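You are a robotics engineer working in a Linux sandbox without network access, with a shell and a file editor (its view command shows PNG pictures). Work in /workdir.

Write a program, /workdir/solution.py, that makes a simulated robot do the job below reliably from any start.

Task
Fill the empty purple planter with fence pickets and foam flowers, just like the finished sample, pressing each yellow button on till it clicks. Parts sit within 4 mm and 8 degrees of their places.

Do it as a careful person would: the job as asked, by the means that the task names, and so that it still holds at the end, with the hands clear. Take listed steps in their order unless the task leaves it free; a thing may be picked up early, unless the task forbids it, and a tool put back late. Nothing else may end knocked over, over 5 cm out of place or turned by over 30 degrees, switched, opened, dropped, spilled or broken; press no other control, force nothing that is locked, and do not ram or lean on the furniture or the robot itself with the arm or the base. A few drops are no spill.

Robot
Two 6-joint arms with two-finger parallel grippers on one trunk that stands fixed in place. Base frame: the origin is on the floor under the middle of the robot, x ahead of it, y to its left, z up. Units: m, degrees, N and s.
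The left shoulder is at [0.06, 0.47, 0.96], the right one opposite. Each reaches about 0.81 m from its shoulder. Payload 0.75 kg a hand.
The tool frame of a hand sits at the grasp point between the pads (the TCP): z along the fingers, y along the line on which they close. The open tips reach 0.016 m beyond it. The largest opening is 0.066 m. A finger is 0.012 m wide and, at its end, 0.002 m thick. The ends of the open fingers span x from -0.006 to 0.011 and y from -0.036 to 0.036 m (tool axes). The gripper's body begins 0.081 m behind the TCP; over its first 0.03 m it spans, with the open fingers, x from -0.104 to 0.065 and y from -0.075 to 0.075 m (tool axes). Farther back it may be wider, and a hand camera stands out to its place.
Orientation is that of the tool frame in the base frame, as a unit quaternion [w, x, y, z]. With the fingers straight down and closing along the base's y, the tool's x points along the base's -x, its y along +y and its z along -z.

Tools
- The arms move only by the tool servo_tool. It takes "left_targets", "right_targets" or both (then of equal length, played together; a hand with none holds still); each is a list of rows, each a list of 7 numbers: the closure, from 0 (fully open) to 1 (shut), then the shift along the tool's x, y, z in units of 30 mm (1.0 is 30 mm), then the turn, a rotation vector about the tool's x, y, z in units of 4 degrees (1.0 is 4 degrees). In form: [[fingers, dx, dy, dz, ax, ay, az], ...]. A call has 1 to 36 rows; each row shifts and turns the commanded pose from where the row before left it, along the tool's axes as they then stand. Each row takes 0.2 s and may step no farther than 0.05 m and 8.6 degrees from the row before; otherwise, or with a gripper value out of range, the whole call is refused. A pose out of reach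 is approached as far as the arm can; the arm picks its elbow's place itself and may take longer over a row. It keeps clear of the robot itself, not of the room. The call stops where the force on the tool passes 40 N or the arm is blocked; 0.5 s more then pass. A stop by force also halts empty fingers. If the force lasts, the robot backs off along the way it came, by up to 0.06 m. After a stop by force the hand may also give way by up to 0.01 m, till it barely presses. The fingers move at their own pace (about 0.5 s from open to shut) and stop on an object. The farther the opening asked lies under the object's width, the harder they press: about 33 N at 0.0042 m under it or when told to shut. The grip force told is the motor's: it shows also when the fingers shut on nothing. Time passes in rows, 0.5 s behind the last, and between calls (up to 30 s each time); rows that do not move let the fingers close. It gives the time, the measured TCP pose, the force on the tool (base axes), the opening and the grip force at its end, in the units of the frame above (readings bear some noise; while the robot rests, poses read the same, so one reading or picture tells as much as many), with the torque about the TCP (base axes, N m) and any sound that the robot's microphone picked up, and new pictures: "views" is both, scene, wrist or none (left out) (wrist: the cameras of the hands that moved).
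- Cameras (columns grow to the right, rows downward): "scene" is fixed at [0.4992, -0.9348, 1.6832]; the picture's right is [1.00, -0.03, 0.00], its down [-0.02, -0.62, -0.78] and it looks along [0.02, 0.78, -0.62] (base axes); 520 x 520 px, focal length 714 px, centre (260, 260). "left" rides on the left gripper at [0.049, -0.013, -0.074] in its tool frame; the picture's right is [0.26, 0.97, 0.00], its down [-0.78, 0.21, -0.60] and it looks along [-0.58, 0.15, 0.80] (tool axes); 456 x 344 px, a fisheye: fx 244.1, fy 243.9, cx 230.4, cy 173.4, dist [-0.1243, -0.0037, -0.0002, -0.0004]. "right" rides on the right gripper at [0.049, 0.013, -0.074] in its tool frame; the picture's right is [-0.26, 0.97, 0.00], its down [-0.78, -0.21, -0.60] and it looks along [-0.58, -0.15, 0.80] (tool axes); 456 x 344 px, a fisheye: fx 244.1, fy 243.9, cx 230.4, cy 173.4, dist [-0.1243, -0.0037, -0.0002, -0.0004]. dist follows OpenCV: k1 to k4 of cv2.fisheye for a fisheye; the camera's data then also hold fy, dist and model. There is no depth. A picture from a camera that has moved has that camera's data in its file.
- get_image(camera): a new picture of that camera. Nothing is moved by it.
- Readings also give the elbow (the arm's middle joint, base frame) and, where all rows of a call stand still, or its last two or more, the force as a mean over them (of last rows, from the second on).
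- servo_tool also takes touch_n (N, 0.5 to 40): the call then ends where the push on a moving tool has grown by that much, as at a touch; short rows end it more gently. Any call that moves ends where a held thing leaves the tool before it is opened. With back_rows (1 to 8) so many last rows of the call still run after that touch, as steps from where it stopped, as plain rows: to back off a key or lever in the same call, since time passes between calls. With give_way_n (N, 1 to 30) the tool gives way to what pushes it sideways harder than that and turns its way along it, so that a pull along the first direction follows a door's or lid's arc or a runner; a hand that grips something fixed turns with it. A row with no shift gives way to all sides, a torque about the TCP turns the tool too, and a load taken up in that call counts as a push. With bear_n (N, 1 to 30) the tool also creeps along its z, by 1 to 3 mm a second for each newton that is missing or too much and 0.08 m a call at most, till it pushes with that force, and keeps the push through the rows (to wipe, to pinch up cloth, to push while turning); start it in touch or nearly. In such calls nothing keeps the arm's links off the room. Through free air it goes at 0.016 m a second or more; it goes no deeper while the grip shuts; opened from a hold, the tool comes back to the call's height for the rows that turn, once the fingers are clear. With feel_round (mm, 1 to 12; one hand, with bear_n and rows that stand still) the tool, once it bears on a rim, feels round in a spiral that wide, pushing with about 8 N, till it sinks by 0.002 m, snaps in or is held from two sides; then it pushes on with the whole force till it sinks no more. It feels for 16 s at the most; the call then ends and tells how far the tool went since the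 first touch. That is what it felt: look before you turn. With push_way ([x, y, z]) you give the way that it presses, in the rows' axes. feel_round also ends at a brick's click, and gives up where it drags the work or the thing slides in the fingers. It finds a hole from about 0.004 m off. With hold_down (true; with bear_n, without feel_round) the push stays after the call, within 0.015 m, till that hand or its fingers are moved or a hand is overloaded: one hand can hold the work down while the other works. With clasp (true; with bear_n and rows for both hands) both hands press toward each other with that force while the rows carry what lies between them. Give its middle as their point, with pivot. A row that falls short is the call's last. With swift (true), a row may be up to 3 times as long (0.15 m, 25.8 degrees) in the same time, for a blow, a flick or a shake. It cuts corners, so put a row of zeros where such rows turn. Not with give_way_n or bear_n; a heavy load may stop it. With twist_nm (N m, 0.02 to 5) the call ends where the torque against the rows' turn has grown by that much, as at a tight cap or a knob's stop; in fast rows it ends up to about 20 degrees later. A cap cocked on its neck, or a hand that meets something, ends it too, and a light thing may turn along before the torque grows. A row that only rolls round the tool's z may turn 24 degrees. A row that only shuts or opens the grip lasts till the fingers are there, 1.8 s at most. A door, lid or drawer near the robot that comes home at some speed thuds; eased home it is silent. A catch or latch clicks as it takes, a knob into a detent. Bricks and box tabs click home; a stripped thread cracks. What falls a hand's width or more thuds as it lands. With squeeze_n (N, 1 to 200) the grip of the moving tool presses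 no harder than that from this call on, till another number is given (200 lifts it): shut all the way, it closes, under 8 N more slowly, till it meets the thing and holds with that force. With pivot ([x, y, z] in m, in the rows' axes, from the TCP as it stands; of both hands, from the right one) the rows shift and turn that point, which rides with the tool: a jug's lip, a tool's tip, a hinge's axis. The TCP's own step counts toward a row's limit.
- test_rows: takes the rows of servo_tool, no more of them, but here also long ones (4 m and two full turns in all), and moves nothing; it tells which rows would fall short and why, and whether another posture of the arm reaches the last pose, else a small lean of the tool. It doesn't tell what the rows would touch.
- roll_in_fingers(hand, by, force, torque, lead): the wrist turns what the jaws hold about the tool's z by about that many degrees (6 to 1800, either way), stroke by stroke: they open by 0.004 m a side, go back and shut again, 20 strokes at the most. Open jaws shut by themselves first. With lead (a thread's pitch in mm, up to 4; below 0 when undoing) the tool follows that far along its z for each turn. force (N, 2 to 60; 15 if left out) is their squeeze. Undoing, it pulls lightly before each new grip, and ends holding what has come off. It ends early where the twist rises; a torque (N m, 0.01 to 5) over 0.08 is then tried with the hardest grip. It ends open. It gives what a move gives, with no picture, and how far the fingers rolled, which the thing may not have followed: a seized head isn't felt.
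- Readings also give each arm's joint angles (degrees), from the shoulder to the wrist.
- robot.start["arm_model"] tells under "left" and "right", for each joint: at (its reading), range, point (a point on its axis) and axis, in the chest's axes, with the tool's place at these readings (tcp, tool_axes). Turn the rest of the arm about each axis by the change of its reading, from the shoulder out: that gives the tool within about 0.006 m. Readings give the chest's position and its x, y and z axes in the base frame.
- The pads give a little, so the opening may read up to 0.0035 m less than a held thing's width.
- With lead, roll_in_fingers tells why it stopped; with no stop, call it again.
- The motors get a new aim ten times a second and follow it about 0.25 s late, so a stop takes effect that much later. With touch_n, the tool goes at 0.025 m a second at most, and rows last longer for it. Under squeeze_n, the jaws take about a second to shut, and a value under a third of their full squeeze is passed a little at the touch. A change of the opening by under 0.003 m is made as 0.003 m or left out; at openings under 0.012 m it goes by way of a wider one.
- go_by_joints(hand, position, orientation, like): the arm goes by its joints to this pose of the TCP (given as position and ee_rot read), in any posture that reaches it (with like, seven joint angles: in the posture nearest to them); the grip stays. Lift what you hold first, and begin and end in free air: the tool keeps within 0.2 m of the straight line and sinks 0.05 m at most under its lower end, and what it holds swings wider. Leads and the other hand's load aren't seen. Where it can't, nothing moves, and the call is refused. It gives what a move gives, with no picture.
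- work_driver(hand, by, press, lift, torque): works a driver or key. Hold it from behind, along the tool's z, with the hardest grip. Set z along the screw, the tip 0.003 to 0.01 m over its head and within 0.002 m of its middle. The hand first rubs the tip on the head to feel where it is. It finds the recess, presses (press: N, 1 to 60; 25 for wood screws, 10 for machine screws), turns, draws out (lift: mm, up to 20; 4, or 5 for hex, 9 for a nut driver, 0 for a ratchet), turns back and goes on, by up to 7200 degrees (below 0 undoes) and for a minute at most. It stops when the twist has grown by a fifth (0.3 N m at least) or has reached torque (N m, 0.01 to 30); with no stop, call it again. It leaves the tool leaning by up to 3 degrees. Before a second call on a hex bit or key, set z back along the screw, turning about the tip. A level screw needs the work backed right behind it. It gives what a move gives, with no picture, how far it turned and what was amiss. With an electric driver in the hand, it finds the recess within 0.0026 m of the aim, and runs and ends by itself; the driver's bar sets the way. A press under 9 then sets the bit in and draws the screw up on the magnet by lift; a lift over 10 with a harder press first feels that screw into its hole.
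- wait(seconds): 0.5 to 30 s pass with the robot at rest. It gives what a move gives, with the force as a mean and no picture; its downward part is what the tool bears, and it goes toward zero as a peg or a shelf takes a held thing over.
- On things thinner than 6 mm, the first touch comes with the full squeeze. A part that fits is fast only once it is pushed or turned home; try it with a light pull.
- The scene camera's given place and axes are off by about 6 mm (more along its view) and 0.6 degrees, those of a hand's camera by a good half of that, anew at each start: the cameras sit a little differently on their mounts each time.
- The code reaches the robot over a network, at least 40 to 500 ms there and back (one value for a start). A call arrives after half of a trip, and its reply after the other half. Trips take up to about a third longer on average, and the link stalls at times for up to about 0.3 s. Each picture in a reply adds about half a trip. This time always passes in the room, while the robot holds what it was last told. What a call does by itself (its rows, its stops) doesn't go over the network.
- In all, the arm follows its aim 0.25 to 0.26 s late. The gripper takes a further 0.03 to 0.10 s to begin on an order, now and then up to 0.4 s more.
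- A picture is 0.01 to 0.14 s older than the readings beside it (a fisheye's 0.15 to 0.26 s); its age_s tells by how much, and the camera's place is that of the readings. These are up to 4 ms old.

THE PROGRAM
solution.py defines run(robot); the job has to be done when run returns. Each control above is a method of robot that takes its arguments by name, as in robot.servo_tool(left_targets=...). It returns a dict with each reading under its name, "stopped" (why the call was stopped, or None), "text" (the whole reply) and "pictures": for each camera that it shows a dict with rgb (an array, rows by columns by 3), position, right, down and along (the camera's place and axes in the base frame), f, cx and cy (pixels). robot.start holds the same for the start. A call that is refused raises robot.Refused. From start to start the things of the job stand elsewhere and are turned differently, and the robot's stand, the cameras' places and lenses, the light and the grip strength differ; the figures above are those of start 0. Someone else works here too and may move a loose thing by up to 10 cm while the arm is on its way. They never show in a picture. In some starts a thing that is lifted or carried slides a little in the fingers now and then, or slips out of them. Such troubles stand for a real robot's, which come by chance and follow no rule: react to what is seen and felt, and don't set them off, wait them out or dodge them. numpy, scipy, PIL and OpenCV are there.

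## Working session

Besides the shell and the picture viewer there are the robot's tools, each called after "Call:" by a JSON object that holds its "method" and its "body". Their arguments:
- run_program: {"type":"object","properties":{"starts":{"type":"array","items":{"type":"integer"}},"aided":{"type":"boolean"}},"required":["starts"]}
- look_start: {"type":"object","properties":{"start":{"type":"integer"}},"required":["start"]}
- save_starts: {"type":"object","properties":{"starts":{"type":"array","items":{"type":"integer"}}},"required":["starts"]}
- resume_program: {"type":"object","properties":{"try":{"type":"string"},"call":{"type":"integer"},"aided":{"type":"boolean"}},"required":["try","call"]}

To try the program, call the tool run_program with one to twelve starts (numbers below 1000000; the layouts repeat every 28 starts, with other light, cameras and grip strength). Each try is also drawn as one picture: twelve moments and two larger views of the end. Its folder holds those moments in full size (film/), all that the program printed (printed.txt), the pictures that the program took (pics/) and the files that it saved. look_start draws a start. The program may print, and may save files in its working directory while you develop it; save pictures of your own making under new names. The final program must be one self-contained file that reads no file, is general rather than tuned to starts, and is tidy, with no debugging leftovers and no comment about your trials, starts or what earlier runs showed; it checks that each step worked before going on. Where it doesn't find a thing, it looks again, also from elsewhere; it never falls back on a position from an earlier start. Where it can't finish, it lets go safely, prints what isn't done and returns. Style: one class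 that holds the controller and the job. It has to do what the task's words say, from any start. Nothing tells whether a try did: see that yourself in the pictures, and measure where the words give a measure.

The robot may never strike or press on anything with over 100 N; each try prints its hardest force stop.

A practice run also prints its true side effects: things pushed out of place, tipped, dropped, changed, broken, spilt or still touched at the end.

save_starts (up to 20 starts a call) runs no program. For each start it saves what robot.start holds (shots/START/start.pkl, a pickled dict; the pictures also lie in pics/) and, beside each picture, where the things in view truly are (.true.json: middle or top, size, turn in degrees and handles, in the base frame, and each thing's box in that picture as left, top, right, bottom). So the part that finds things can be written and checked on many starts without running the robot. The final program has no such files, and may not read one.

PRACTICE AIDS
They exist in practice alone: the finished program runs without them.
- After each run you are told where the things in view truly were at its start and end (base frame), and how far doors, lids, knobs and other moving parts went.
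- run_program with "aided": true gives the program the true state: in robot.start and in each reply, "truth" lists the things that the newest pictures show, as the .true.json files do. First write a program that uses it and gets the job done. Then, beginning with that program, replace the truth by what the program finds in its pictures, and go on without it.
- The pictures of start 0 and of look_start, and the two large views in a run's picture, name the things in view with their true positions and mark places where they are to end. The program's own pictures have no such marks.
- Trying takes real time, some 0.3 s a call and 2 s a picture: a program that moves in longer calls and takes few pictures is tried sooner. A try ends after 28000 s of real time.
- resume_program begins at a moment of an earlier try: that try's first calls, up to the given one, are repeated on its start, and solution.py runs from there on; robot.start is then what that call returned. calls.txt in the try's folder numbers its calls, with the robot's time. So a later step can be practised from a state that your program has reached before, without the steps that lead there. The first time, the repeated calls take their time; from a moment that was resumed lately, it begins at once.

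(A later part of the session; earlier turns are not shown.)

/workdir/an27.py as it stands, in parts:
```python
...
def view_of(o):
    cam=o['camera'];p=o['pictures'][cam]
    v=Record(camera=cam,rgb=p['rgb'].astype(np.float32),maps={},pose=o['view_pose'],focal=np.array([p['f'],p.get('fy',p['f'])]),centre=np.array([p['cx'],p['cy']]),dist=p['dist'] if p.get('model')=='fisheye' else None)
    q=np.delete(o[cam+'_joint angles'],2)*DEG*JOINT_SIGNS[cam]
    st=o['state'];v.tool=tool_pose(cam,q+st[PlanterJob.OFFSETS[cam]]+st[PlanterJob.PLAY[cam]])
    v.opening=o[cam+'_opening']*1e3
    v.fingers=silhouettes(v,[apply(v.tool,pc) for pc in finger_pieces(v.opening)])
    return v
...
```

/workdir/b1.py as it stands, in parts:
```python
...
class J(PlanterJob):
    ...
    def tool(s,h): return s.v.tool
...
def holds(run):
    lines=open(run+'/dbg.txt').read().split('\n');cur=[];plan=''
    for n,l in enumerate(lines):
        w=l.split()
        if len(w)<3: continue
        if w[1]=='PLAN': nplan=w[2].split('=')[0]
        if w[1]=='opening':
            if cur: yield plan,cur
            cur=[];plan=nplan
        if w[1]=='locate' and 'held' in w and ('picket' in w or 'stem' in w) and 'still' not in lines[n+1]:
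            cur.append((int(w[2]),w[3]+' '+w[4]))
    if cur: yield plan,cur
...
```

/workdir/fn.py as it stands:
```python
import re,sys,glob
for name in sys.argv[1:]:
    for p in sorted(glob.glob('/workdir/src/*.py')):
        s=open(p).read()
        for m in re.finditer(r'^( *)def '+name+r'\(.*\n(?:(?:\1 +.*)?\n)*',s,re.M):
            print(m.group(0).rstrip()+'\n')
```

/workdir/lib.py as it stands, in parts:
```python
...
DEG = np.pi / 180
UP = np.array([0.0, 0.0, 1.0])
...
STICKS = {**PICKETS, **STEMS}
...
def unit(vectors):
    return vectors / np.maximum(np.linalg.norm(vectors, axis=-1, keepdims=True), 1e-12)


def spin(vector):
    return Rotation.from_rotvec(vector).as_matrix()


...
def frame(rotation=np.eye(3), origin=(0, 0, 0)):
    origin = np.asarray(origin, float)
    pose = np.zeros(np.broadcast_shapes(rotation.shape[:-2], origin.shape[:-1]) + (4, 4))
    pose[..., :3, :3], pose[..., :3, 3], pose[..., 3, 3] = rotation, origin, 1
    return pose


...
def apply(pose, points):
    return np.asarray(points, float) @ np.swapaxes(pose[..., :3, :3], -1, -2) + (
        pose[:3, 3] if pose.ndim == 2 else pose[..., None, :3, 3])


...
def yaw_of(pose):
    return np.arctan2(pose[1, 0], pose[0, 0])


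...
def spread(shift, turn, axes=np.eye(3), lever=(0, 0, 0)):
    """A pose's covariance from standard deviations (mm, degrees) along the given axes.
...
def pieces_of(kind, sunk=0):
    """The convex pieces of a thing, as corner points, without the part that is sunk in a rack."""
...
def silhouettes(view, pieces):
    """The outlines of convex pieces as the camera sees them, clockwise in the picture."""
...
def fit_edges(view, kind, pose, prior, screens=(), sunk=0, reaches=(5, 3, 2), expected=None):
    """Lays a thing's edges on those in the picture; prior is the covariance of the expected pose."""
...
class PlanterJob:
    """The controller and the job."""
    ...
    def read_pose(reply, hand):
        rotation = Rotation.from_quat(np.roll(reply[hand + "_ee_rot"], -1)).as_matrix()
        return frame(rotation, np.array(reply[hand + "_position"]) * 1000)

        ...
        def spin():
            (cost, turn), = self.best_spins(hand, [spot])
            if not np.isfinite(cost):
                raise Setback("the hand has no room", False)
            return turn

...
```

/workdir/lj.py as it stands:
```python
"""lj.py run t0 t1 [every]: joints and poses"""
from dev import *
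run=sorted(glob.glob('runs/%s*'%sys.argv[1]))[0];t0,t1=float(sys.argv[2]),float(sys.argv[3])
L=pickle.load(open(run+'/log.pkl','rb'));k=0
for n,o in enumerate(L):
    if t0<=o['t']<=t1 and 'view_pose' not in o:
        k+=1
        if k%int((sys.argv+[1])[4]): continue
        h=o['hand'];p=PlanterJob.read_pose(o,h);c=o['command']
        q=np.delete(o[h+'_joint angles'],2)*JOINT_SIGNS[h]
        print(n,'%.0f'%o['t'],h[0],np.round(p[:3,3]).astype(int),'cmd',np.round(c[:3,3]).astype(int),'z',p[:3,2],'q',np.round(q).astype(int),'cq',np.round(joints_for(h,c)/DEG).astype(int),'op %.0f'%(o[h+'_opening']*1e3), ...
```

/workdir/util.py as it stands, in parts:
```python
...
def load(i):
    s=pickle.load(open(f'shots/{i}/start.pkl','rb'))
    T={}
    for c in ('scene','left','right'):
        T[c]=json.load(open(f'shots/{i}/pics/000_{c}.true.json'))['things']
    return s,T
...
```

```bash
cd /workdir && python3 fn.py picture make_view expectation fit_edges rack_of carry_out work let_go stow follow straight | cut -c1-170; python3 lj.py 035_start218 316 324; cat b7.py | head -40
```

```text
    def picture(self, camera, needed=None):
        """A new view from a camera at rest, calibrated on the racks that it shows."""
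        reply = self.robot.get_image(camera=camera)
        self.log.append(dict(self.log[-1] if self.log else self.robot.start, **reply))  #DBG
        view = self.make_view(camera, reply["pictures"][camera])
        self.register(view, needed)
        self.log[-1].update(view_pose=view.pose, camera=camera, state=self.state.copy(), racks=[(r.kind, self.pose_of(r), 0) for r in self.racks.values()], parts=[(p.kind
        return view

    def make_view(self, camera, picture):
        view = Record(camera=camera, rgb=picture["rgb"] * self.gains[camera], maps={}, tracked={},
                      gains=self.gains[camera], given=self.given_pose(picture),
                      focal=np.array([picture["f"], picture.get("fy", picture["f"])]),
                      centre=np.array([picture["cx"], picture["cy"]]),
                      dist=picture["dist"] if picture.get("model") == "fisheye" else None)
        if camera in HANDS:
            view.joints, view.opening = self.arms[camera].joints, self.arms[camera].opening
        self.place_camera(view)
        return view

    def expectation(self, view, rack):
        """A rack's expected pose and a generous covariance for fitting it."""
        pose, jacobian = self.sensitivity(view, rack)
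        return pose, 4 * jacobian @ self.cov @ jacobian.T + spread(2, 1)

def fit_edges(view, kind, pose, prior, screens=(), sunk=0, reaches=(5, 3, 2), expected=None):
    """Lays a thing's edges on those in the picture; prior is the covariance of the expected pose."""
    expected = pose if expected is None else expected
    stiffness = np.linalg.inv(prior)
    result = Record(pose=pose, information=np.zeros((6, 6)), count=0, share=0.0, foot=0.0)
    for reach in reaches:
        points, directions = edge_points(view, kind, pose, sunk, 1.5 if kind == "pin" else 3.0)
        pixels, normals = edge_normals(view, points, directions)
        free = in_picture(view, pixels) & ~hidden(view, points, screens)
        free &= np.maximum(*sample(view.rgb, pixels + 3 * normals * [[[1]], [[-1]]]).max(2)) > 32  # not in the dark
        if free.sum() < 6:
            break
        local, pixels, normals = apply(invert(pose), points[free]), pixels[free], normals[free]
        foot = (local[:, 2] < 0.1) & (facing(view, pose, points[free], directions[free]) > 0.7)
        faded = local[:, 2] < sunk + FADING.get(kind, -np.inf)
        faded |= (kind in STICKS) & (apply(invert(view.tool), points[free])[:, 2] < 0)  # in the hand's shadow
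        offsets, seen = find_edges(view, pixels, normals, kind, reach, faded)
        targets = pixels + offsets[:, None] * normals
        for scale in (reach, reach * 0.6, reach * 0.45):
            points = apply(pose, local)
            pixels = project(view, points)
            errors = np.sum((targets - pixels) * normals, 1)
            slopes = np.sum((project(view, points + 0.01 * np.eye(3)[:, None]) - pixels) * normals, 2).T / 0.01
            jacobian = np.c_[slopes, np.cross(points - pose[:3, 3], slopes)]
            weights = seen / (1 + (errors / scale) ** 2) ** 2 / 0.7 ** 2
            # Blur makes a thin part look thicker or thinner all round, which tells nothing of its distance.
            common = (kind in STICKS) * weights @ jacobian / (weights.sum() + 1 / BLUR ** 2)
            weighted = (jacobian - common).T * weights
            information = weighted @ jacobian
            step = np.linalg.solve(information + stiffness, weighted @ errors - stiffness @ twist_between(expected, pose))
            pose = nudged(pose, step)
        matched = seen & (abs(errors) < 1.0)
        result = Record(pose=pose, information=information, count=len(local), share=matched.mean(),
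                        foot=matched[foot].sum() / max(foot.sum(), 3))
        result.dbg = (targets, seen, matched, errors)  #DBG
        if result.foot and kind in PICKETS:
            result.foot *= is_plain(view, pixels[foot].mean(0), project(view, apply(pose, 45 * UP)))
    return result

    def rack_of(self, thing):
        while thing is not None and thing not in HANDS and getattr(thing, "kind", None) not in RACKS:
            thing = thing.carrier
        return thing

    def carry_out(self, move):
        """Makes one move, and notes a setback against its goal and its grasp."""
        try:
            self.pick(move)
            self.place(move.hand, move.spot)
        except Setback as setback:
            self.say("SETBACK", setback.args[0])  #DBG
            move.goal.tries += 1
            if setback.args[1:] != (False,):
                move.part.failures.append(move.choice)

    def work(self):
        self.survey()
        setbacks = 0
        for _ in range(70):
            try:
                for hand in HANDS:
                    if self.arms[hand].held:
                        self.stow(hand)
                for part in self.spare_parts():
                    while part.pose is None and part.searches < 4:
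                        self.search(part)
                fallen = [part for part in self.spare_parts() if part.kind == "button" and part.pose is not None
                          and not is_upright(part.pose) and part.tips < 8]
                if fallen:
                    self.tip_up(fallen[0])
                    continue
                moves = self.plan()
                self.say("PLAN", *["%s%s%+d:%s%d/%d%s=%.0f" % (m.part.kind[0], m.part.kind.split()[-1][:2], m.goal.x, m.hand[0].upper(), np.arccos(-m.grasp.pose[2, 2]) / 
                if moves:
                    self.carry_out(moves[0])
                elif self.review():
                    return
            except Exception as trouble:
                traceback.print_exc()  #DBG
                print("Setback: %s." % trouble)
                setbacks += 1
                if setbacks == 8:
                    return

    def let_go(self, hand, spot):
        """Opens the hand, books its part as being at a spot, and rises clear of it."""
        arm, part = self.arms[hand], self.arms[hand].held
        spins = self.spot_pose(spot) @ spins_of(part.kind)
        nearest = spins[np.argmax(np.einsum("nij,ij->n", spins[:, :3, :3], self.pose_of(part)[:3, :3]))]
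        self.relax(hand)
        arm.held = None
        self.grip(hand, arm.grasp.opening)
        self.book(part, spot, nearest)
        self.rise_from(hand, part)

    def stow(self, hand):
        """Puts a part that can't go to its goal wherever there is room for it."""
        kind = self.arms[hand].held.kind
        spots = [spot for spot in self.relay_spots(kind) if self.is_free(spot) and kind != "button"]
        costs = [cost + 12 * (spot.carrier is None) for spot, (cost, _) in zip(spots, self.best_spins(hand, spots))]
        for index in np.argsort(costs)[:3]:
            try:
                return self.place(hand, spots[index])
            except Setback:
                if self.arms[hand].held is None:
                    return
        self.set_free(hand)

    def follow(self, hand, path, learn=True, **options):
        """Moves through true joint angles, leading each joint by what its friction holds it back."""
        arm, errors = self.arms[hand], self.joint_errors(hand)
        reached, moved, commands = self.true_joints(hand), np.zeros(6, bool), []
        aim = joints_for(hand, arm.command)
        for joints in path:
            going = abs(joints - reached) > 0.04 * DEG
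            arm.sense = np.where(going, np.sign(joints - reached), arm.sense)
            reached, moved = np.where(going, joints, reached), moved | going
            aim = np.where(going, joints - errors + gravity_lead(hand, joints) + arm.bias + arm.sense * FRICTION_LAG, aim)
            commands.append(tool_pose(hand, aim))
        reply = self.send(hand, commands, **options)
        if learn and not reply["stopped"]:
            bias = np.clip(self.lead(hand) - arm.sense * FRICTION_LAG, -2 * DEG, 2 * DEG)
            arm.bias = np.where(moved, arm.bias + 0.35 * (bias - arm.bias), arm.bias)
        return reply

    def straight(self, hand, start, end, step=25.0):
        """Joint angles along a straight move of the tool."""
        twist = twist_between(start, end)
        count = int(max(np.linalg.norm(twist[:3]) / step, np.linalg.norm(twist[3:]) / (6 * DEG))) + 1
        return joints_for(hand, np.array([nudged(start, twist * (row + 1) / count) for row in range(count)]))

250 318 r [466 -58 848] cmd [465 -61 839] z [ 0.64  0.01 -0.77] q [ 56  40  80 -47  46  85] cq [ 56  40  82 -48  45  86] op 33 [2 4 5]
252 319 r [468 -58 843] cmd [466 -61 832] z [ 0.64  0.01 -0.77] q [ 56  40  81 -48  45  86] cq [ 56  41  82 -49  44  87] op 33 [2 4 5]
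253 320 r [468 -58 842] cmd [466 -61 832] z [ 0.64  0.01 -0.77] q [ 56  40  81 -48  44  86] cq [ 56  41  82 -49  44  87] op 19 [0 2 8]
254 322 r [469 -60 857] cmd [472 -56 883] z [ 0.63 -0.   -0.77] q [ 56  39  80 -46  47  82] cq [ 55  36  80 -47  46  83] op 19 [ 3  4 -9]
255 323 r [468 -62 879] cmd [471 -58 905] z [ 0.63 -0.01 -0.77] q [ 56  37  79 -44  49  80] cq [ 55  34  79 -44  49  79] op 19 [ -2  -2 -12]
from b5 import *
H=pickle.load(open('b5.pkl','rb'));ims=[]
want=[int(k) for k in sys.argv[2].split(',')]
for run,plan,kind,rows in H:
    if sys.argv[1] not in run or not any(r[0] in want for r in rows): continue
    j=J();part=None
    for k,v,pose,c,tilt,height in rows:
        v.rgb=v.rgb.astype(np.float32);j.v=v
        if part is None:
            part=Record(kind=kind,carrier=v.camera,pose=invert(v.tool)@pose,sunk=0)
            j.arms[v.camera]=Record(held=part,sighted=False,grasp=Record(pad=np.array([PAD_X,0,12. if plan.split('>')[0].endswith('/4') and 'stem' in kind else 9.])))
        j.locate(v,part);p=j.pose_of(part)
        print(k,*j.out[-1][4:-1],np.round(j.out[-1][-1],1),'tilt %.1f'%(np.arccos(p[2,2])/DEG),tilt,(apply(p,PARTS[kind][0]/2*UP)-c).round(1) if c is not None else '')
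        if k in want:
            px=project(v,apply(p,[(0,0,0),(0,0,PARTS[kind][0])]));x0=px[:,0].mean()-48
            ims.append(draw(v,[j.log[-1]['fits'][-1]],3,gamma=.6,crop=(x0,0,x0+96,290)))
cv2.imwrite('v/a.png',np.hstack([cv2.resize(i,(288,870)) for i in ims]))
```

```bash
cd /workdir && cat > /tmp/a.py <<'E'
from dev import *
L=pickle.load(open('runs/035_start218/log.pkl','rb'))
for n in (201,237,242,245,247,251,256,258):
    o=L[n]
    print(n,'%.0f'%o['t'])
    for it in o.get('truth',[]):
        if 'tall fence' in it['name'] or 'holder' in it['name']: print('   T',{k:v for k,v in it.items() if k not in('box','size','handles')})
    for p in o['parts']:
        if p[0]=='tall picket': print('   E',np.round(apply(p[1],62.5*UP),1),np.round(p[1][:3,2],3),'tilt %.1f'%(np.arccos(p[1][2,2])/DEG),p[2:])
    for r in o['racks']: print('   R',r[0],np.round(r[1][:3,3],1),round(yaw_of(r[1])/DEG,1))
E
PYTHONPATH=.:$PYTHONPATH python3 /tmp/a.py | cut -c1-250; python3 fn.py register screens book rise_from seat lose | cut -c1-170
```

```text
201 264
   T {'name': 'tall fence picket', 'centre': [0.455, -0.19, 0.828], 'yaw': -91.0, 'tilt': 4, 'foot_top_z': [0.766, 0.891]}
   T {'name': 'tall fence picket', 'centre': [0.475, 0.116, 0.834], 'yaw': -73.0, 'tilt': 2, 'foot_top_z': [0.772, 0.897]}
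   T {'name': 'stick holder', 'centre': [0.44, -0.123, 0.771], 'yaw': -91.0, 'tilt': 0, 'foot_top_z': [0.76, 0.782]}
   E [391.  433.5 834.5] [0. 0. 1.] tilt 0.0 (24,)
   E [398.6 389.2 834.5] [0. 0. 1.] tilt 0.0 (24,)
   E [471.9 117.9 834.4] [0.02 0.01 1.  ] tilt 1.4 (24,)
   E [ 455.  -187.2  828.3] [-0.07  0.    1.  ] tilt 4.3 (16,)
   R planter [454.8  88.6 796. ] -72.5
   R holder [ 439.7 -120.1  782. ] -90.5
   R planter [371.1 407.3 796. ] -80.4
237 298
   T {'name': 'tall fence picket', 'centre': [0.463, -0.056, 0.835], 'yaw': -91.0, 'tilt': 3, 'foot_top_z': [0.772, 0.898]}
   T {'name': 'tall fence picket', 'centre': [0.475, 0.116, 0.834], 'yaw': -73.0, 'tilt': 2, 'foot_top_z': [0.772, 0.897]}
   T {'name': 'stick holder', 'centre': [0.44, -0.123, 0.771], 'yaw': -91.0, 'tilt': 0, 'foot_top_z': [0.76, 0.782]}
   E [391.  433.5 834.5] [0. 0. 1.] tilt 0.0 (24,)
   E [398.6 389.2 834.5] [0. 0. 1.] tilt 0.0 (24,)
   E [471.3 117.7 834.4] [0.02 0.01 1.  ] tilt 1.4 (24,)
   E [461.7 -52.8 834.1] [0.03 0.   1.  ] tilt 1.5 (0,)
   R planter [454.2  88.4 796. ] -72.5
   R holder [ 438.8 -120.7  782. ] -90.7
   R planter [371.1 407.3 796. ] -80.4
242 305
   T {'name': 'tall fence picket', 'centre': [0.469, -0.057, 0.828], 'yaw': -91.0, 'tilt': 9, 'foot_top_z': [0.766, 0.89]}
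   T {'name': 'tall fence picket', 'centre': [0.475, 0.116, 0.834], 'yaw': -73.0, 'tilt': 2, 'foot_top_z': [0.772, 0.897]}
   T {'name': 'stick holder', 'centre': [0.44, -0.123, 0.771], 'yaw': -91.0, 'tilt': 0, 'foot_top_z': [0.76, 0.782]}
   E [391.  433.5 834.5] [0. 0. 1.] tilt 0.0 (24,)
   E [398.6 389.2 834.5] [0. 0. 1.] tilt 0.0 (24,)
   E [471.3 117.7 834.4] [0.02 0.01 1.  ] tilt 1.4 (24,)
   E [459.6 -53.5 828.5] [0. 0. 1.] tilt 0.0 (16,)
   R planter [454.2  88.3 796. ] -72.5
   R holder [ 438.8 -120.8  782. ] -90.7
   R planter [371.1 407.3 796. ] -80.4
245 311
   T {'name': 'tall fence picket', 'centre': [0.469, -0.057, 0.828], 'yaw': -91.0, 'tilt': 9, 'foot_top_z': [0.766, 0.89]}
   T {'name': 'tall fence picket', 'centre': [0.475, 0.116, 0.834], 'yaw': -73.0, 'tilt': 2, 'foot_top_z': [0.772, 0.897]}
   T {'name': 'stick holder', 'centre': [0.44, -0.123, 0.771], 'yaw': -91.0, 'tilt': 0, 'foot_top_z': [0.76, 0.782]}
   E [391.  433.5 834.5] [0. 0. 1.] tilt 0.0 (24,)
   E [398.6 389.2 834.5] [0. 0. 1.] tilt 0.0 (24,)
   E [471.4 117.6 834.4] [0.02 0.01 1.  ] tilt 1.4 (24,)
   E [465.5 -53.6 828.1] [ 0.11 -0.    0.99] tilt 6.4 (16,)
   R planter [454.2  88.3 796. ] -72.5
   R holder [ 438.8 -120.7  782. ] -90.7
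   R planter [371.1 407.3 796. ] -80.4
247 313
   T {'name': 'tall fence picket', 'centre': [0.469, -0.057, 0.828], 'yaw': -91.0, 'tilt': 9, 'foot_top_z': [0.766, 0.89]}
   T {'name': 'tall fence picket', 'centre': [0.475, 0.116, 0.834], 'yaw': -73.0, 'tilt': 2, 'foot_top_z': [0.772, 0.897]}
   T {'name': 'stick holder', 'centre': [0.44, -0.123, 0.771], 'yaw': -91.0, 'tilt': 0, 'foot_top_z': [0.76, 0.782]}
   E [391.  433.5 834.5] [0. 0. 1.] tilt 0.0 (24,)
   E [398.6 389.2 834.5] [0. 0. 1.] tilt 0.0 (24,)
   E [471.4 117.6 834.4] [0.02 0.01 1.  ] tilt 1.4 (24,)
   E [466.8 -53.6 828. ] [ 0.14 -0.    0.99] tilt 7.8 (16,)
   R planter [454.3  88.3 796. ] -72.6
   R holder [ 438.8 -120.7  782. ] -90.8
   R planter [371.1 407.3 796. ] -80.4
251 318
   T {'name': 'tall fence picket', 'centre': [0.469, -0.057, 0.828], 'yaw': -91.0, 'tilt': 9, 'foot_top_z': [0.766, 0.89]}
   T {'name': 'tall fence picket', 'centre': [0.475, 0.116, 0.834], 'yaw': -73.0, 'tilt': 2, 'foot_top_z': [0.772, 0.897]}
   T {'name': 'stick holder', 'centre': [0.44, -0.123, 0.771], 'yaw': -91.0, 'tilt': 0, 'foot_top_z': [0.76, 0.782]}
   E [391.  433.5 834.5] [0. 0. 1.] tilt 0.0 (24,)
   E [398.6 389.2 834.5] [0. 0. 1.] tilt 0.0 (24,)
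   E [471.4 117.6 834.4] [0.02 0.01 1.  ] tilt 1.4 (24,)
   E [466.6 -53.7 827.6] [ 0.14 -0.    0.99] tilt 8.0 (16,)
   R planter [454.2  88.3 796. ] -72.6
   R holder [ 438.6 -120.6  782. ] -90.7
   R planter [371.1 407.3 796. ] -80.4
256 323
   T {'name': 'tall fence picket', 'centre': [0.469, -0.06, 0.865], 'yaw': -91.0, 'tilt': 10, 'foot_top_z': [0.803, 0.927]}
   T {'name': 'tall fence picket', 'centre': [0.475, 0.116, 0.834], 'yaw': -73.0, 'tilt': 2, 'foot_top_z': [0.772, 0.897]}
   T {'name': 'stick holder', 'centre': [0.439, -0.124, 0.791], 'yaw': -91.0, 'tilt': 12, 'foot_top_z': [0.76, 0.823]}
   E [391.  433.5 834.5] [0. 0. 1.] tilt 0.0 (24,)
   E [398.6 389.2 834.5] [0. 0. 1.] tilt 0.0 (24,)
   E [471.4 117.6 834.4] [0.02 0.01 1.  ] tilt 1.4 (24,)
   E [467.2 -57.9 863.2] [0.15 0.01 0.99] tilt 8.6 (0,)
   R planter [454.2  88.3 796. ] -72.6
   R holder [ 438.5 -120.6  782. ] -90.7
   R planter [371.1 407.3 796. ] -80.4
258 328
   T {'name': 'tall fence picket', 'centre': [0.377, 0.015, 0.97], 'yaw': -63.0, 'tilt': 3, 'foot_top_z': [0.907, 1.032]}
   T {'name': 'tall fence picket', 'centre': [0.475, 0.116, 0.834], 'yaw': -73.0, 'tilt': 2, 'foot_top_z': [0.772, 0.897]}
   T {'name': 'stick holder', 'centre': [0.388, -0.051, 0.888], 'yaw': -62.0, 'tilt': 17, 'foot_top_z': [0.846, 0.929]}
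   E [391.  433.5 834.5] [0. 0. 1.] tilt 0.0 (24,)
   E [398.6 389.2 834.5] [0. 0. 1.] tilt 0.0 (24,)
   E [471.4 117.6 834.4] [0.02 0.01 1.  ] tilt 1.4 (24,)
   E [377.   16.4 977.9] [ 0. -0.  1.] tilt 0.2 (0,)
   R planter [454.2  88.3 796. ] -72.6
   R holder [ 438.5 -120.6  782. ] -90.7
   R planter [371.1 407.3 796. ] -80.4
    def register(self, view, needed=None):
        """Tracks the racks in a view; one that is needed or in plain sight is searched if it has gone."""
        self.place_camera(view)
        if "planter" in self.racks:
            self.balance(view)
        for name, rack in sorted(self.racks.items(), key=lambda item: (item[0] != "planter", item[1] is not needed)):
            if name in view.tracked:
                continue
            self.last_fit = None  #DBG
            found = self.track(view, rack)
            if self.last_fit is not None:  #DBG
                self.say("  track", len(self.log) - 1, view.camera, name, found, self.last_fit.share, self.last_fit.count, getattr(self.last_fit, "chi", ""), getattr(self
            middle = project(view, self.pose_of(rack)[:3, 3])
            if found is False and (rack is needed or in_picture(view, middle, 30)):
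                found = self.refind(view, rack)
            view.tracked[name] = found

    def screens(self, view, *left_out, racks=False):
        """The outlines of the things that may hide something else in a view."""
        things = [part for part in self.parts if part.pose is not None] + racks * list(self.racks.values())
        pieces = []
        for thing in things:
            if not any(thing is other for other in left_out):
                pose = self.pose_of(thing)
                pieces += [apply(pose, piece) for piece in pieces_of(thing.kind, getattr(thing, "sunk", 0))]
        pieces = [piece for piece in pieces if in_picture(view, project(view, piece), -30).any()]
        return silhouettes(view, pieces) + view.fingers

    def book(self, part, spot, pose):
        """Notes that a part is at a spot; on a flower it rides with the stem."""
        part.x, part.sunk = spot.x, spot.sunk
        self.set_pose(part, pose, self.stem_under(spot) or spot.carrier)
        if hasattr(spot, "below"):
            spot.part = part

    def rise_from(self, hand, part):
        tool = self.tool(hand)
        rise = bulk_of(part.kind, self.pose_of(part))[:, 2].max() + 22 - self.lowest_point(hand, tool)[2]
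        self.glide(hand, shifted(tool, rise * UP), step=7, still=1)

    def seat(self, hand, spot, spin):
        """Sets the held stick into a hole or slot, feeling for it where sight isn't enough."""
        arm = self.arms[hand]
        part, camera = arm.held, arm.mount[:3, 3]
        farther = 0.0  # how much farther from the camera the foot is than it seems; a touch tells

        def mouth():
            return apply(self.spot_pose(spot), spot.sunk * UP)

        def foot():
            return part.pose[:3, 3] + farther * unit(part.pose[:3, 3] - camera)

        def over(height):
            return shifted(self.holding_pose(hand, spot, spin), (spot.sunk + height) * UP)

        self.travel(hand, over(24))
        self.observe(hand, spot)
        for attempt in range(24):
            if attempt % 7 == 6:  # a fresh look, against another background
                self.travel(hand, self.lookout(hand, over(24), mouth()))
                arm.sighted, farther = False, farther / 2
                self.observe(hand, spot)
            self.approach(hand, over(20))
            self.observe(hand, spot)
            ahead = unit(self.tool(hand)[:3, 0] * (1, 1, 0))
            offset = np.sqrt(max(attempt - 2, 0)) * (0.4 * np.cos(2.4 * attempt) * ahead + 0.22 * np.sin(2.4 * attempt) * np.cross(UP, ahead))
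            miss = self.settle(hand, foot(), mouth() + offset + 6 * self.arc(hand, foot()), 0.9, 4)
            self.observe(hand, spot, held=False)
            self.say("  attempt", attempt, miss, farther, offset)  #DBG
            if miss > 4:
                continue
            firm = min(11 + attempt / 4, 15)  # a harder push slides it between the pads
            entered = self.probe(hand, foot(), mouth() + offset, 7, firm) > 7 and arm.force[2] < firm + 1
            view = self.observe(hand, spot, held=False)
            entered = entered and self.holds_still(hand, view, 7)
            off = apply(self.tool(hand), foot()) - mouth()
            self.say("   contact", entered, off, off @ ahead, off @ np.cross(UP, ahead))  #DBG
            if entered and np.linalg.norm(off[:2]) < 7:
                if self.probe(hand, foot(), mouth() + 0.5 * off * (1, 1, 0), spot.sunk - 5, 19) > 10:
                    return
            elif not entered:  # a stall lower than expected may also be a jam in the hole
                sight = self.tool(hand)[:3, :3] @ unit(foot() - camera)
                farther = np.clip(farther - np.clip(0.8 * off[2], -1.5 if attempt < 2 else -0.7, 2.5) / sight[2], -5, 5)
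            rise = mouth()[2] + 6 - self.pose_of(part)[2, 3]
            self.glide(hand, shifted(self.tool(hand), rise * UP), step=4, learn=False)
        raise Setback("the %s doesn't go in" % part.kind)

    def lose(self, part):
        """Gives up the belief in where a part is, and in what rides on it. Returns the setback."""
        self.say("LOST", part.kind)  #DBG
        for rider in [other for other in self.parts if other.carrier is part]:
            self.lose(rider)
        part.last_seen = self.pose_of(part)[:3, 3]
        if part.carrier in HANDS:
            self.arms[part.carrier].held = None
        for goal in self.goals:
            if goal.part is part:
                goal.part = None
        part.carrier, part.x, part.pose, part.sunk = None, None, None, 0
        return Setback("the %s is not where it should be" % part.kind)
```

```bash
cd /workdir && cat show.py; cat dev.py | head -70; python3 fn.py about spin spread nudged silhouettes | cut -c1-170; ls runs | tail -50 | tr '\n' ' '; du -sh runs
```

```text
"""show.py run t0 t1 [c=cols s=scale o=overlay cam=lrs n=count crop=x0,y0,x1,y1 i=log indices f=1 (fits)]"""
from dev import *
run=sorted(glob.glob('runs/%s*'%sys.argv[1]))[0];t0,t1=float(sys.argv[2]),float(sys.argv[3])
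opt=dict(a.split('=') for a in sys.argv[4:])
L=pickle.load(open(run+'/log.pkl','rb'));ims=[];lab=[]
for n,o in enumerate(L):
    if 'view_pose' not in o or not t0<=o['t']<=t1: continue
    if 'i' in opt and str(n) not in opt['i'].split(','): continue
    c=o['camera']
    if c[0] not in opt.get('cam','lrs'): continue
    p=o['pictures'][c]
    v=Record(camera=c,rgb=p['rgb'].astype(np.float32),focal=np.array([p['f'],p.get('fy',p['f'])]),centre=np.array([p['cx'],p['cy']]),dist=p.get('dist') if c!='scene' else None,pose=o['view_pose'])
    its=[]
    if opt.get('o','1')=='1': its=list(o['parts'])+list(o['racks'])
    if opt.get('o','1')=='2': its=list(o['fits'])
    crop=[float(x) for x in opt['crop'].split(',')] if 'crop' in opt else None
    ims.append(draw(v,its,int(opt.get('s',1)),crop=crop));lab.append('%d t%.0f'%(n,o['t']))
k=int(opt.get('every',1));ims=ims[::k][:int(opt.get('n',12))];lab=lab[::k]
util.montage(ims,int(opt.get('c',4)),'v/a.png',labels=lab);print(len(ims))
import glob,pickle,json,sys,os,time
import numpy as np,cv2,util
np.set_printoptions(precision=2,suppress=True,linewidth=200)
def source(extra=()):
    return ''.join(open(f).read() for f in sorted(glob.glob('/workdir/src/[0-9]*.py'))+list(extra))
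open('/workdir/lib.py','w').write(source())
from lib import *
PlanterJob.say=lambda self,*w:print(*[np.round(x,2) if isinstance(x,(np.ndarray,float)) else x for x in w])
def draw(view,items,scale=2,gamma=.75,crop=None):
    """items: (kind,pose,sunk) or fit"""
    im=cv2.resize((255*(view.rgb[...,::-1]/255.)**gamma).astype(np.uint8),None,fx=scale,fy=scale,interpolation=cv2.INTER_CUBIC)
    def dot(p,c):
        x,y=np.round((p+.5)*scale-.5).astype(int)
        if 0<=x<im.shape[1] and 0<=y<im.shape[0]: cv2.circle(im,(int(x),int(y)),1 if scale>2 else 0,c,-1) if scale!=2 else cv2.rectangle(im,(int(x),int(y)),(int(x)+1,int(y)+1),c,-1)
    for it in items:
        if isinstance(it,tuple):
            for p in project(view,edge_points(view,*it)[0]): dot(p,(0,255,255))
        elif hasattr(it,'dbg'):
            t,seen,m,e=it.dbg
            for p,s,k in zip(t,seen,m): dot(p,(0,255,0) if k else (0,0,255) if s else (255,0,255))
    if crop is not None:
        x0,y0,x1,y1=[int(max(0,c)*scale) for c in crop];im=im[y0:y1,x0:x1]
    return im
def job_at(start): return PlanterJob(Record(start=start))
def about(axis, angles):
    """Rotation matrices about the axis with that number."""
    angles = np.asarray(angles, float)
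    first, second = (axis + 1) % 3, (axis + 2) % 3
    matrix = np.zeros(angles.shape + (3, 3))
    matrix[..., axis, axis] = 1
    matrix[..., first, first] = matrix[..., second, second] = np.cos(angles)
    matrix[..., second, first] = np.sin(angles)
    matrix[..., first, second] = -np.sin(angles)
    return matrix

def spin(vector):
    return Rotation.from_rotvec(vector).as_matrix()

        def spin():
            (cost, turn), = self.best_spins(hand, [spot])
            if not np.isfinite(cost):
                raise Setback("the hand has no room", False)
            return turn

def spread(shift, turn, axes=np.eye(3), lever=(0, 0, 0)):
    """A pose's covariance from standard deviations (mm, degrees) along the given axes.

    The lever leads from the point that the pose turns about to its origin."""
    root = np.kron(np.eye(2), axes) * np.r_[np.ones(3) * shift, np.ones(3) * turn * DEG]
    root[:3] += np.cross(root[3:].T, lever).T
    return root @ root.T

def nudged(pose, twist):
    """The pose shifted and turned about its own origin, both along its parent's axes."""
    return frame(spin(twist[3:]) @ pose[:3, :3], pose[:3, 3] + twist[:3])

def silhouettes(view, pieces):
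    """The outlines of convex pieces as the camera sees them, clockwise in the picture."""
    outlines = []
    for corners in pieces:
        rays = unit(corners - view.pose[:3, 3])
        ahead = unit(rays.mean(0))
        right = unit(np.cross(ahead, (0.31, 0.83, 0.47)))
        flat = rays @ np.c_[right, np.cross(ahead, right)] / np.maximum(rays @ ahead, 0.05)[:, None]
        outlines.append(corners[cv2.convexHull(flat.astype(np.float32), returnPoints=False)[:, 0]])
    return outlines

028_start203 028_start205 028_start8 029_start206 029_start207 029_start209 029_start212 029_start213 029_start214 029_start215 029_start216 030_start206 030_start218 030_start220 030_start221 030_start222 030_start223 031_start224 031_start225 031_start226 031_start227 031_start228 032_start14 032_start229 032_start230 032_start231 032_start232 032_start233 032_start234 032_start235 033_start218 033_start232 033_start233 033_start236 033_start237 033_start238 034_start239 034_start240 035_start218 035_start222 035_start238 035_start241 035_start242 035_start243 035_start244 035_start245 035_start246 035_start247 035_start248 035_start249 12G	runs
```

```bash
cd /workdir && df -h /workdir | tail -1; cat b5.py | head -50; python3 fn.py place_camera hidden | cut -c1-170
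```

```text
/dev/vda        252G   15G   68G  18% /
"""in-hand benchmark: caches the held-stick pictures, then replays. prints z error of middle, tilt error"""
from b1 import *
def cache(run):
    L=pickle.load(open(run+'/log.pkl','rb'));res=[]
    for plan,ev in holds(run):
        rows=[]
        for k,kind in ev[:9]:
            o=L[k]
            if 'view_pose' not in o: break
            v=view_of(o);v.rgb=o['pictures'][v.camera]['rgb']
            pose=min([p for kd,p,s in o['parts'] if kd==kind],key=lambda p:np.linalg.norm(apply(p,60*UP)-v.tool[:3,3]));c=apply(pose,PARTS[kind][0]/2*UP)
            tr=[t for t in o['truth'] if kind.split()[1] in t['name']]
            t=min(tr,key=lambda t:np.linalg.norm(np.array(t['centre'])*1e3-c)) if tr else None
            rk=min(o['racks'],key=lambda r:np.linalg.norm(r[1][:3,3]-pose[:3,3]))
            rt=[x for x in o['truth'] if ('doll' in x['name'] or 'holder' in x['name']) and np.linalg.norm(np.array(x['centre'][:2])*1e3-rk[1][:2,3])<15]
            off=np.r_[rk[1][:2,3]-np.array(rt[0]['centre'][:2])*1e3,0] if rt else np.zeros(3)
            ok=t is not None and np.linalg.norm(np.array(t['centre'])*1e3-c)<25
            rows.append((k,v,pose,np.array(t['centre'])*1e3+off if ok else None,t.get('tilt',0) if ok else None,pose[2,3]-rk[1][2,3]))
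        if rows: res.append((run[5:],plan,ev[0][1],rows))
    return res
def replay(h):
    run,plan,kind,rows=h;j=J();part=None;out=[]
    for k,v,pose,c,tilt,height in rows:
        v=Record(**vars(v));v.rgb=v.rgb.astype(np.float32);v.maps={};j.v=v
        if part is None:
            part=Record(kind=kind,carrier=v.camera,pose=invert(v.tool)@pose,sunk=0)
            j.arms[v.camera]=Record(held=part,sighted=False,grasp=Record(pad=np.array([PAD_X,0,12. if plan.split('>')[0].endswith('/4') and 'stem' in kind else 9.])))
        r=j.locate(v,part);p=j.pose_of(part);f=j.log[-1]['fits'][-1]
        if c is not None and height<32 and k!=rows[0][0]: out.append((k,*(apply(p,PARTS[kind][0]/2*UP)-c),np.arccos(min(p[2,2],1))/DEG-tilt,f.share,f.foot))
    return run,plan,kind,np.array(out).reshape(-1,7)
if __name__=='__main__':
    if sys.argv[1:2]==['cache']:
        runs=[r for r in sorted(sum([glob.glob('runs/%s*'%a) for a in sys.argv[2:]],[])) if os.path.exists(r+'/log.pkl')]
        with Pool(2) as p: pickle.dump(sum(p.map(cache,runs,1),[]),open('b5.pkl','wb'))
    H=pickle.load(open('b5.pkl','rb'));t0=time.time()
    with Pool(2) as p: res=p.map(replay,H,4)
    pickle.dump(res,open('b5r.pkl','wb'))
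    for name,w in (('short picket','/20'),('tall picket','/20'),('stem','/4'),('stem','/8')):
        sel=[r[3] for r in res if name in r[2] and r[1].split('>')[0].endswith(w) and len(r[3])]
        a=np.vstack([s[:3] for s in sel]);b=np.vstack(sel)
        print('%-12s %-3s holds %d | first 3: z mean %.2f rms %.2f >2: %.2f tilt rms %.2f share %.2f foot %.2f| all: z rms %.2f >2: %.2f tilt %.2f'%(name,w,len(sel),a[:,3].mean(),np.sqrt(np.mean(np.minimum(a[:,3]**2,36))),(abs(a[:,3])>2).mean(),np.sqrt(np.mean(np.minimum(a[:,4]**2,64))),a[:,5].mean(),a[:,6].mean(),np.sqrt(np.mean(np.minimum(b[:,3]**2,36))),(abs(b[:,3])>2).mean(),np.sqrt(np.mean(np.minimum(b[:,4]**2,64)))))
    print('%.0fs'%(time.time()-t0))
    def place_camera(self, view):
        correction = self.state[self.MOUNT[view.camera]]
        if view.camera in HANDS:
            view.tool = tool_pose(view.camera, view.joints + self.joint_errors(view.camera))
            view.pose = view.tool @ nudged(self.arms[view.camera].mount, correction)
            view.fingers = silhouettes(view, [apply(view.tool, piece) for piece in finger_pieces(view.opening)])
        else:
            view.tool, view.pose, view.fingers = np.eye(4), nudged(view.given, correction), []

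def hidden(view, points, screens):
    """Which points lie behind one of the screens, which are the outlines of other things."""
    found = np.zeros(len(points), bool)
    distances = np.linalg.norm(points - view.pose[:3, 3], axis=1)
    for outline in screens:
        behind = distances > np.linalg.norm(outline - view.pose[:3, 3], axis=1).min()
        behind &= points[:, 2] < outline[:, 2].max() - 0.5
        if behind.any():
            found |= behind & covered(view, outline, points, 2 / view.focal[0])
    return found
```

```bash
cd /workdir && grep -n "def view_of" -A14 b1.py && cat > h1.py <<'E'
"""benchmark: does the rack hang on a lifted stick?"""
from b1 import *
import re
def cache(run):
    L=pickle.load(open(run+'/log.pkl','rb'));res=[];armed=False
    for line in open(run+'/dbg.txt'):
        w=line.split()
        if len(w)>1 and w[1]=='opening': armed=True
        if armed and len(w)>2 and w[1]=='locate' and 'held' in w:
            armed=False;k=int(w[2]);kind=' '.join(w[3:w.index('held')])
            if kind not in STICKS: continue
            o=L[k];v=view_of(o);h=v.camera
            j=max(n for n in range(k) if 'view_pose' in L[n]);u=view_of(L[j])
            pose,sunk=min([(p,s) for kd,p,s in L[j]['parts'] if kd==kind],key=lambda p:np.linalg.norm(apply(p[0],60*UP)-u.tool[:3,3]))
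            if not sunk: continue
            rk=min(o['racks'],key=lambda r:np.linalg.norm(r[1][:3,3]-pose[:3,3]))
            lift=PlanterJob.read_pose(L[k-1],h)[:3,3]-PlanterJob.read_pose(L[k-3],h)[:3,3]
            held=min([p for kd,p,s in o['parts'] if kd==kind],key=lambda p:np.linalg.norm(apply(p,60*UP)-v.tool[:3,3]))
            v.rgb=v.rgb.astype(np.uint8);u.rgb=u.rgb.astype(np.uint8)
            res.append((run[5:],k,kind,v,u,rk,apply(pose,sunk*UP),lift,held,pose))
    return res
if __name__=='__main__':
    runs=[r for r in sorted(sum([glob.glob('runs/%s*'%a) for a in sys.argv[1:]],[])) if os.path.exists(r+'/log.pkl')]
    with Pool(2) as p: R=sum(p.map(cache,runs,1),[])
    pickle.dump(R,open('h1.pkl','wb'));print(len(R))
E
python3 h1.py 032 033 035
cat > h2.py <<'E'
from b1 import *
R=pickle.load(open('h1.pkl','rb'))
def test(v,rk,mouth,lift,screens):
    kind,pose=rk[:2]
    axis=unit(np.cross(UP,pose[:3,3]-mouth+1e-3))
    fits=[]
    for sag in (0,7,14):
        turn=spin(sag*DEG*axis)
        start=frame(turn@pose[:3,:3],mouth+lift+turn@(pose[:3,3]-mouth))
        fits.append(fit_edges(v,kind,start,spread(2.5,4,lever=start[:3,3]-mouth-lift),screens,reaches=(7,5,3,2)))
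    return max(fits,key=lambda f:f.share*(f.count>=30))
def one(r):
    run,k,kind,v,u,rk,mouth,lift,held,pose=r;out=[]
    for w,l,p in ((v,lift,held),(u,np.zeros(3),pose)):
        w=Record(**vars(w));w.rgb=w.rgb.astype(np.float32);w.maps={}
        f=test(w,rk,mouth,l,w.fingers+silhouettes(w,[apply(p,q) for q in pieces_of(kind,0)]))
        out+=[f.share,f.count]
    return (run,k,kind,rk[0],*out,lift)
if __name__=='__main__':
    t0=time.time()
    with Pool(2) as p: res=p.map(one,R,8)
    print(time.time()-t0,len(res))
    for r in sorted(res,key=lambda r:-r[4]*(r[5]>=30))[:14]: print(*[np.round(x,2) if not isinstance(x,str) else x for x in r])
    a=np.array([r[6:8] for r in res]);print('pre-lift share pct',np.percentile(a[:,0],[1,5,25,50]),np.percentile(a[:,1],[1,5,25,50]))
E
python3 h2.py
```

```text
python3.13: can't open file '/workdir/h1.py': [Errno 2] No such file or directory
Traceback (most recent call last):
  File "/workdir/h2.py", line 2, in <module>
    R=pickle.load(open('h1.pkl','rb'))
                  ~~~~^^^^^^^^^^^^^^^
FileNotFoundError: [Errno 2] No such file or directory: 'h1.pkl'
```

```bash
cd /workdir && grep -n "view_of" *.py | head -3; head -30 b1.py
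```

```text
an27.py:4:def view_of(o):
an27.py:32:        o=L[k];v=view_of(o)
an29.py:8:        v=view_of(o)
"""replays in-hand tracking of sticks on logged runs; compares with truth"""
from dev import *
from an27 import view_of
from multiprocessing import Pool
class J(PlanterJob):
    def __init__(s): s.log=[{}];s.arms={h:Record() for h in HANDS};s.out=[]
    def say(s,*w): s.out.append(w)
    def place_camera(s,v): pass
    def tool(s,h): return s.v.tool
    def screens(s,v,*a,**k): return v.fingers
def holds(run):
    lines=open(run+'/dbg.txt').read().split('\n');cur=[];plan=''
    for n,l in enumerate(lines):
        w=l.split()
        if len(w)<3: continue
        if w[1]=='PLAN': nplan=w[2].split('=')[0]
        if w[1]=='opening':
            if cur: yield plan,cur
            cur=[];plan=nplan
        if w[1]=='locate' and 'held' in w and ('picket' in w or 'stem' in w) and 'still' not in lines[n+1]:
            cur.append((int(w[2]),w[3]+' '+w[4]))
    if cur: yield plan,cur
def one(run):
    L=pickle.load(open(run+'/log.pkl','rb'));res=[]
    for plan,ev in holds(run):
        j=J();part=None;rows=[]
        for k,kind in ev[:CAP]:
            o=L[k];v=view_of(o);hand=v.camera;j.v=v
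            if part is None:
                pose=min([p for kd,p,s in o['parts'] if kd==kind],key=lambda p:np.linalg.norm(apply(p,60*UP)-v.tool[:3,3]))
```

```bash
cd /workdir && sed -n 4,14p an27.py; cat > h1.py <<'E'
"""benchmark: does the rack hang on a lifted stick?"""
from b1 import *
def cache(run):
    L=pickle.load(open(run+'/log.pkl','rb'));res=[];armed=False
    for line in open(run+'/dbg.txt'):
        w=line.split()
        if len(w)>1 and w[1]=='opening': armed=True
        if armed and len(w)>2 and w[1]=='locate' and 'held' in w:
            armed=False;k=int(w[2]);kind=' '.join(w[3:w.index('held')])
            if kind not in STICKS: continue
            o=L[k];v=view_of(o);h=v.camera
            j=max(n for n in range(k) if 'view_pose' in L[n]);u=view_of(L[j])
            pose,sunk=min([(p,s) for kd,p,s in L[j]['parts'] if kd==kind],key=lambda p:np.linalg.norm(apply(p[0],60*UP)-u.tool[:3,3]))
            if not sunk: continue
            rk=min(o['racks'],key=lambda r:np.linalg.norm(r[1][:3,3]-pose[:3,3]))
            lift=1e3*(np.array(L[k-1][h+'_position'])-L[k-3][h+'_position'])
            held=min([p for kd,p,s in o['parts'] if kd==kind],key=lambda p:np.linalg.norm(apply(p,60*UP)-v.tool[:3,3]))
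            v.rgb=np.clip(v.rgb,0,255).astype(np.uint8);u.rgb=np.clip(u.rgb,0,255).astype(np.uint8)
            res.append((run[5:],k,kind,v,u,rk,apply(pose,sunk*UP),lift,held,pose,[L[n][h+'_force'][2] for n in (k-2,k-1)]))
    return res
if __name__=='__main__':
    runs=[r for r in sorted(sum([glob.glob('runs/%s*'%a) for a in sys.argv[1:]],[])) if os.path.exists(r+'/log.pkl')]
    with Pool(2) as p: R=sum(p.map(cache,runs,1),[])
    pickle.dump(R,open('h1.pkl','wb'));print(len(R))
    f=np.array([r[-1] for r in R]);print(np.percentile(f,[0,1,5,50,95],axis=0));print(np.percentile([r[7][2] for r in R],[0,1,5,50]))
E
sed -i 's/lift,held,pose=r/lift,held,pose,_=r/' h2.py; python3 h1.py 032 033 035 && python3 h2.py
```

```text
def view_of(o):
    cam=o['camera'];p=o['pictures'][cam]
    v=Record(camera=cam,rgb=p['rgb'].astype(np.float32),maps={},pose=o['view_pose'],focal=np.array([p['f'],p.get('fy',p['f'])]),centre=np.array([p['cx'],p['cy']]),dist=p['dist'] if p.get('model')=='fisheye' else None)
    q=np.delete(o[cam+'_joint angles'],2)*DEG*JOINT_SIGNS[cam]
    st=o['state'];v.tool=tool_pose(cam,q+st[PlanterJob.OFFSETS[cam]]+st[PlanterJob.PLAY[cam]])
    v.opening=o[cam+'_opening']*1e3
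    v.fingers=silhouettes(v,[apply(v.tool,pc) for pc in finger_pieces(v.opening)])
    return v
def events(run):
    L=pickle.load(open(run+'/log.pkl','rb'));lines=open(run+'/dbg.txt').read().split('\n')
    plan='';fz=[]
240
[[-11.   -11.8 ]
 [-10.18  -9.9 ]
 [ -9.6   -9.4 ]
 [ -8.2   -8.25]
 [ -6.5   -6.3 ]]
[36.8  38.7  40.09 48.6 ]
12.140913724899292 240
035_start218 256 tall picket holder 0.72 144 0.72 156 [ 0.2 -3.3 36.8]
032_start233 299 tall picket holder 0.52 122 0.96 108 [-1.4  0.3 47.2]
035_start247 198 tall picket holder 0.48 187 0.93 205 [-1.9  1.7 49.4]
033_start237 497 tall stem holder 0.33 129 1.0 101 [-0.8  2.  54. ]
035_start238 659 medium stem holder 0.33 172 1.0 152 [-0.7  1.8 44.6]
032_start14 428 tall stem holder 0.33 174 0.89 148 [-1.4 -0.6 52. ]
035_start243 214 short picket holder 0.33 254 0.93 280 [-0.5 -0.3 48.4]
033_start233 392 tall picket planter 0.33 163 0.82 127 [ 0.2  0.7 54.1]
035_start246 258 short picket holder 0.3 247 0.92 260 [-1.9  0.1 45.9]
035_start222 84 short picket holder 0.3 287 0.78 297 [-0.6  2.1 47.7]
035_start246 148 tall picket holder 0.29 166 0.84 179 [-2.8  0.8 46.6]
035_start242 141 short stem holder 0.29 98 0.8 112 [-0.4  2.  48.4]
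032_start235 424 short stem holder 0.28 153 0.99 157 [ 0.4  0.8 42.3]
033_start236 328 tall picket planter 0.28 257 0.88 275 [-0.2 -0.9 51.2]
pre-lift share pct [0.56 0.6  0.73 0.84] [ 97.34 133.9  150.75 197.  ]
```

```bash
cd /workdir && python3 fn.py turned shifted spot_pose relay_spots stem_under goal relax place lay_down | cut -c1-170; cat drop_hook.py
```

```text
def turned(pose, turn, pivot):
    """The pose turned about a point by a rotation vector (or by each of several)."""
    rotation = spin(turn)
    return frame(rotation, pivot - rotation @ pivot) @ pose

def shifted(pose, shift):
    return frame(pose[..., :3, :3], pose[..., :3, 3] + shift)

    def spot_pose(self, spot):
        return self.carrier_pose(spot.carrier) @ spot.pose

    def relay_spots(self, kind):
        """Where a part could be set down for the other hand or for another grasp."""
        row = SLOT_X if kind in PICKETS else HOLE_X if kind in STEMS else ()
        spots = [self.station(self.racks[name], x) for name in ("holder", "planter") for x in row]
        yaws = np.arange(8) * np.pi / 4 if kind in STICKS else [0]
        poses = [lying_pose(kind, x, y, yaw) for x, y in self.free_patches(24 if kind in STICKS else 38) for yaw in yaws]
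        return spots + [Record(carrier=None, x=None, pose=pose, sunk=0) for pose in poses
                        if self.clearance(bulk_of(kind, pose)[:, :3]).min() > 12]

    def stem_under(spot):
        below = getattr(spot, "below", None)
        return below and (below.below or below).part

    def goal(self, kind, x, stem=None, yaw=0.0, below=None):
        """The spot that a part takes in the finished planter, on top of the goal below it."""
        spot = self.station(self.racks["planter"], x)
        spot.kind, spot.below, spot.part, spot.tries = kind, below, None, 0
        if stem:
            height = PARTS[stem][0] - PIN + (PARTS[below.kind][0] if kind == "button" else 0)
            spot.pose, spot.sunk = spot.pose @ flat_pose(0, 0, height, yaw), 0
        return spot

    def relax(self, hand):
        """Takes the push off the tool without lifting it."""
        self.send(hand, [self.resting_command(hand)], still=1)
        self.arms[hand].sense = np.zeros(6)

    def place(self, hand, spot):
        """Puts the held part at a spot and checks that it stays there."""
        part = self.arms[hand].held

        def spin():
            (cost, turn), = self.best_spins(hand, [spot])
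            if not np.isfinite(cost):
                raise Setback("the hand has no room", False)
            return turn

        self.sight_rack(hand, spot, lambda: self.lookout(hand, self.holding_pose(hand, spot, spin()),
                                                         apply(self.spot_pose(spot), spot.sunk * UP)))
        (self.lay_down if spot.carrier is None else self.seat if spot.sunk else self.thread)(hand, spot, spin())
        self.let_go(hand, spot)
        if not self.locate(self.observe(hand, spot), part) and not (part.kind == "button" and spot.carrier):
            if not self.is_there(hand, part):
                raise self.lose(part)

    def lay_down(self, hand, spot, spin):
        self.travel(hand, shifted(self.holding_pose(hand, spot, spin), 12 * UP))
        self.observe(hand, spot)
        self.glide(hand, shifted(self.holding_pose(hand, spot, spin), 1.5 * UP), step=4, still=1)

    def dropper(self, hand):  #DBG
        arm = self.arms[hand]  #DBG
        if not hasattr(self, "rng"):  #DBG
            self.rng = np.random.default_rng(int(abs(self.robot.start["left_position"][0] * 1e4 + self.robot.start["right_force"][1] * 1e5)))  #DBG
            self.drops, self.carries, self.carried = {1 + int(self.rng.integers(2)), 4 + int(self.rng.integers(2)), 7 + int(self.rng.integers(3)), 11 + int(self.rng.integers(3))}, 0, None  #DBG
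        if arm.held is not None and arm.grasp is not None and self.carried is None:  #DBG
            self.carried, self.carries, self.calls = arm.held, self.carries + 1, 2 + int(self.rng.integers(4))  #DBG
        if all(a.held is None for a in self.arms.values()):  #DBG
            self.carried = None  #DBG
        elif arm.held is not None and self.carries in self.drops:  #DBG
            self.calls -= 1  #DBG
            if self.calls < 0:  #DBG
                self.drops.discard(self.carries)  #DBG
                self.say("NOTE DROP", arm.held.kind, self.pose_of(arm.held)[:3, 3])  #DBG
                self.robot.servo_tool(**{hand + "_targets": [[max(arm.closure * 0, 1 - (arm.opening + 9) / 66)] + [0] * 6] * 3 + [[1] + [0] * 6] * 4}, views="none")  #DBG
                self.absorb_readings(self.robot.wait(seconds=1))  #DBG
                raise self.lose(arm.held)  #DBG
```

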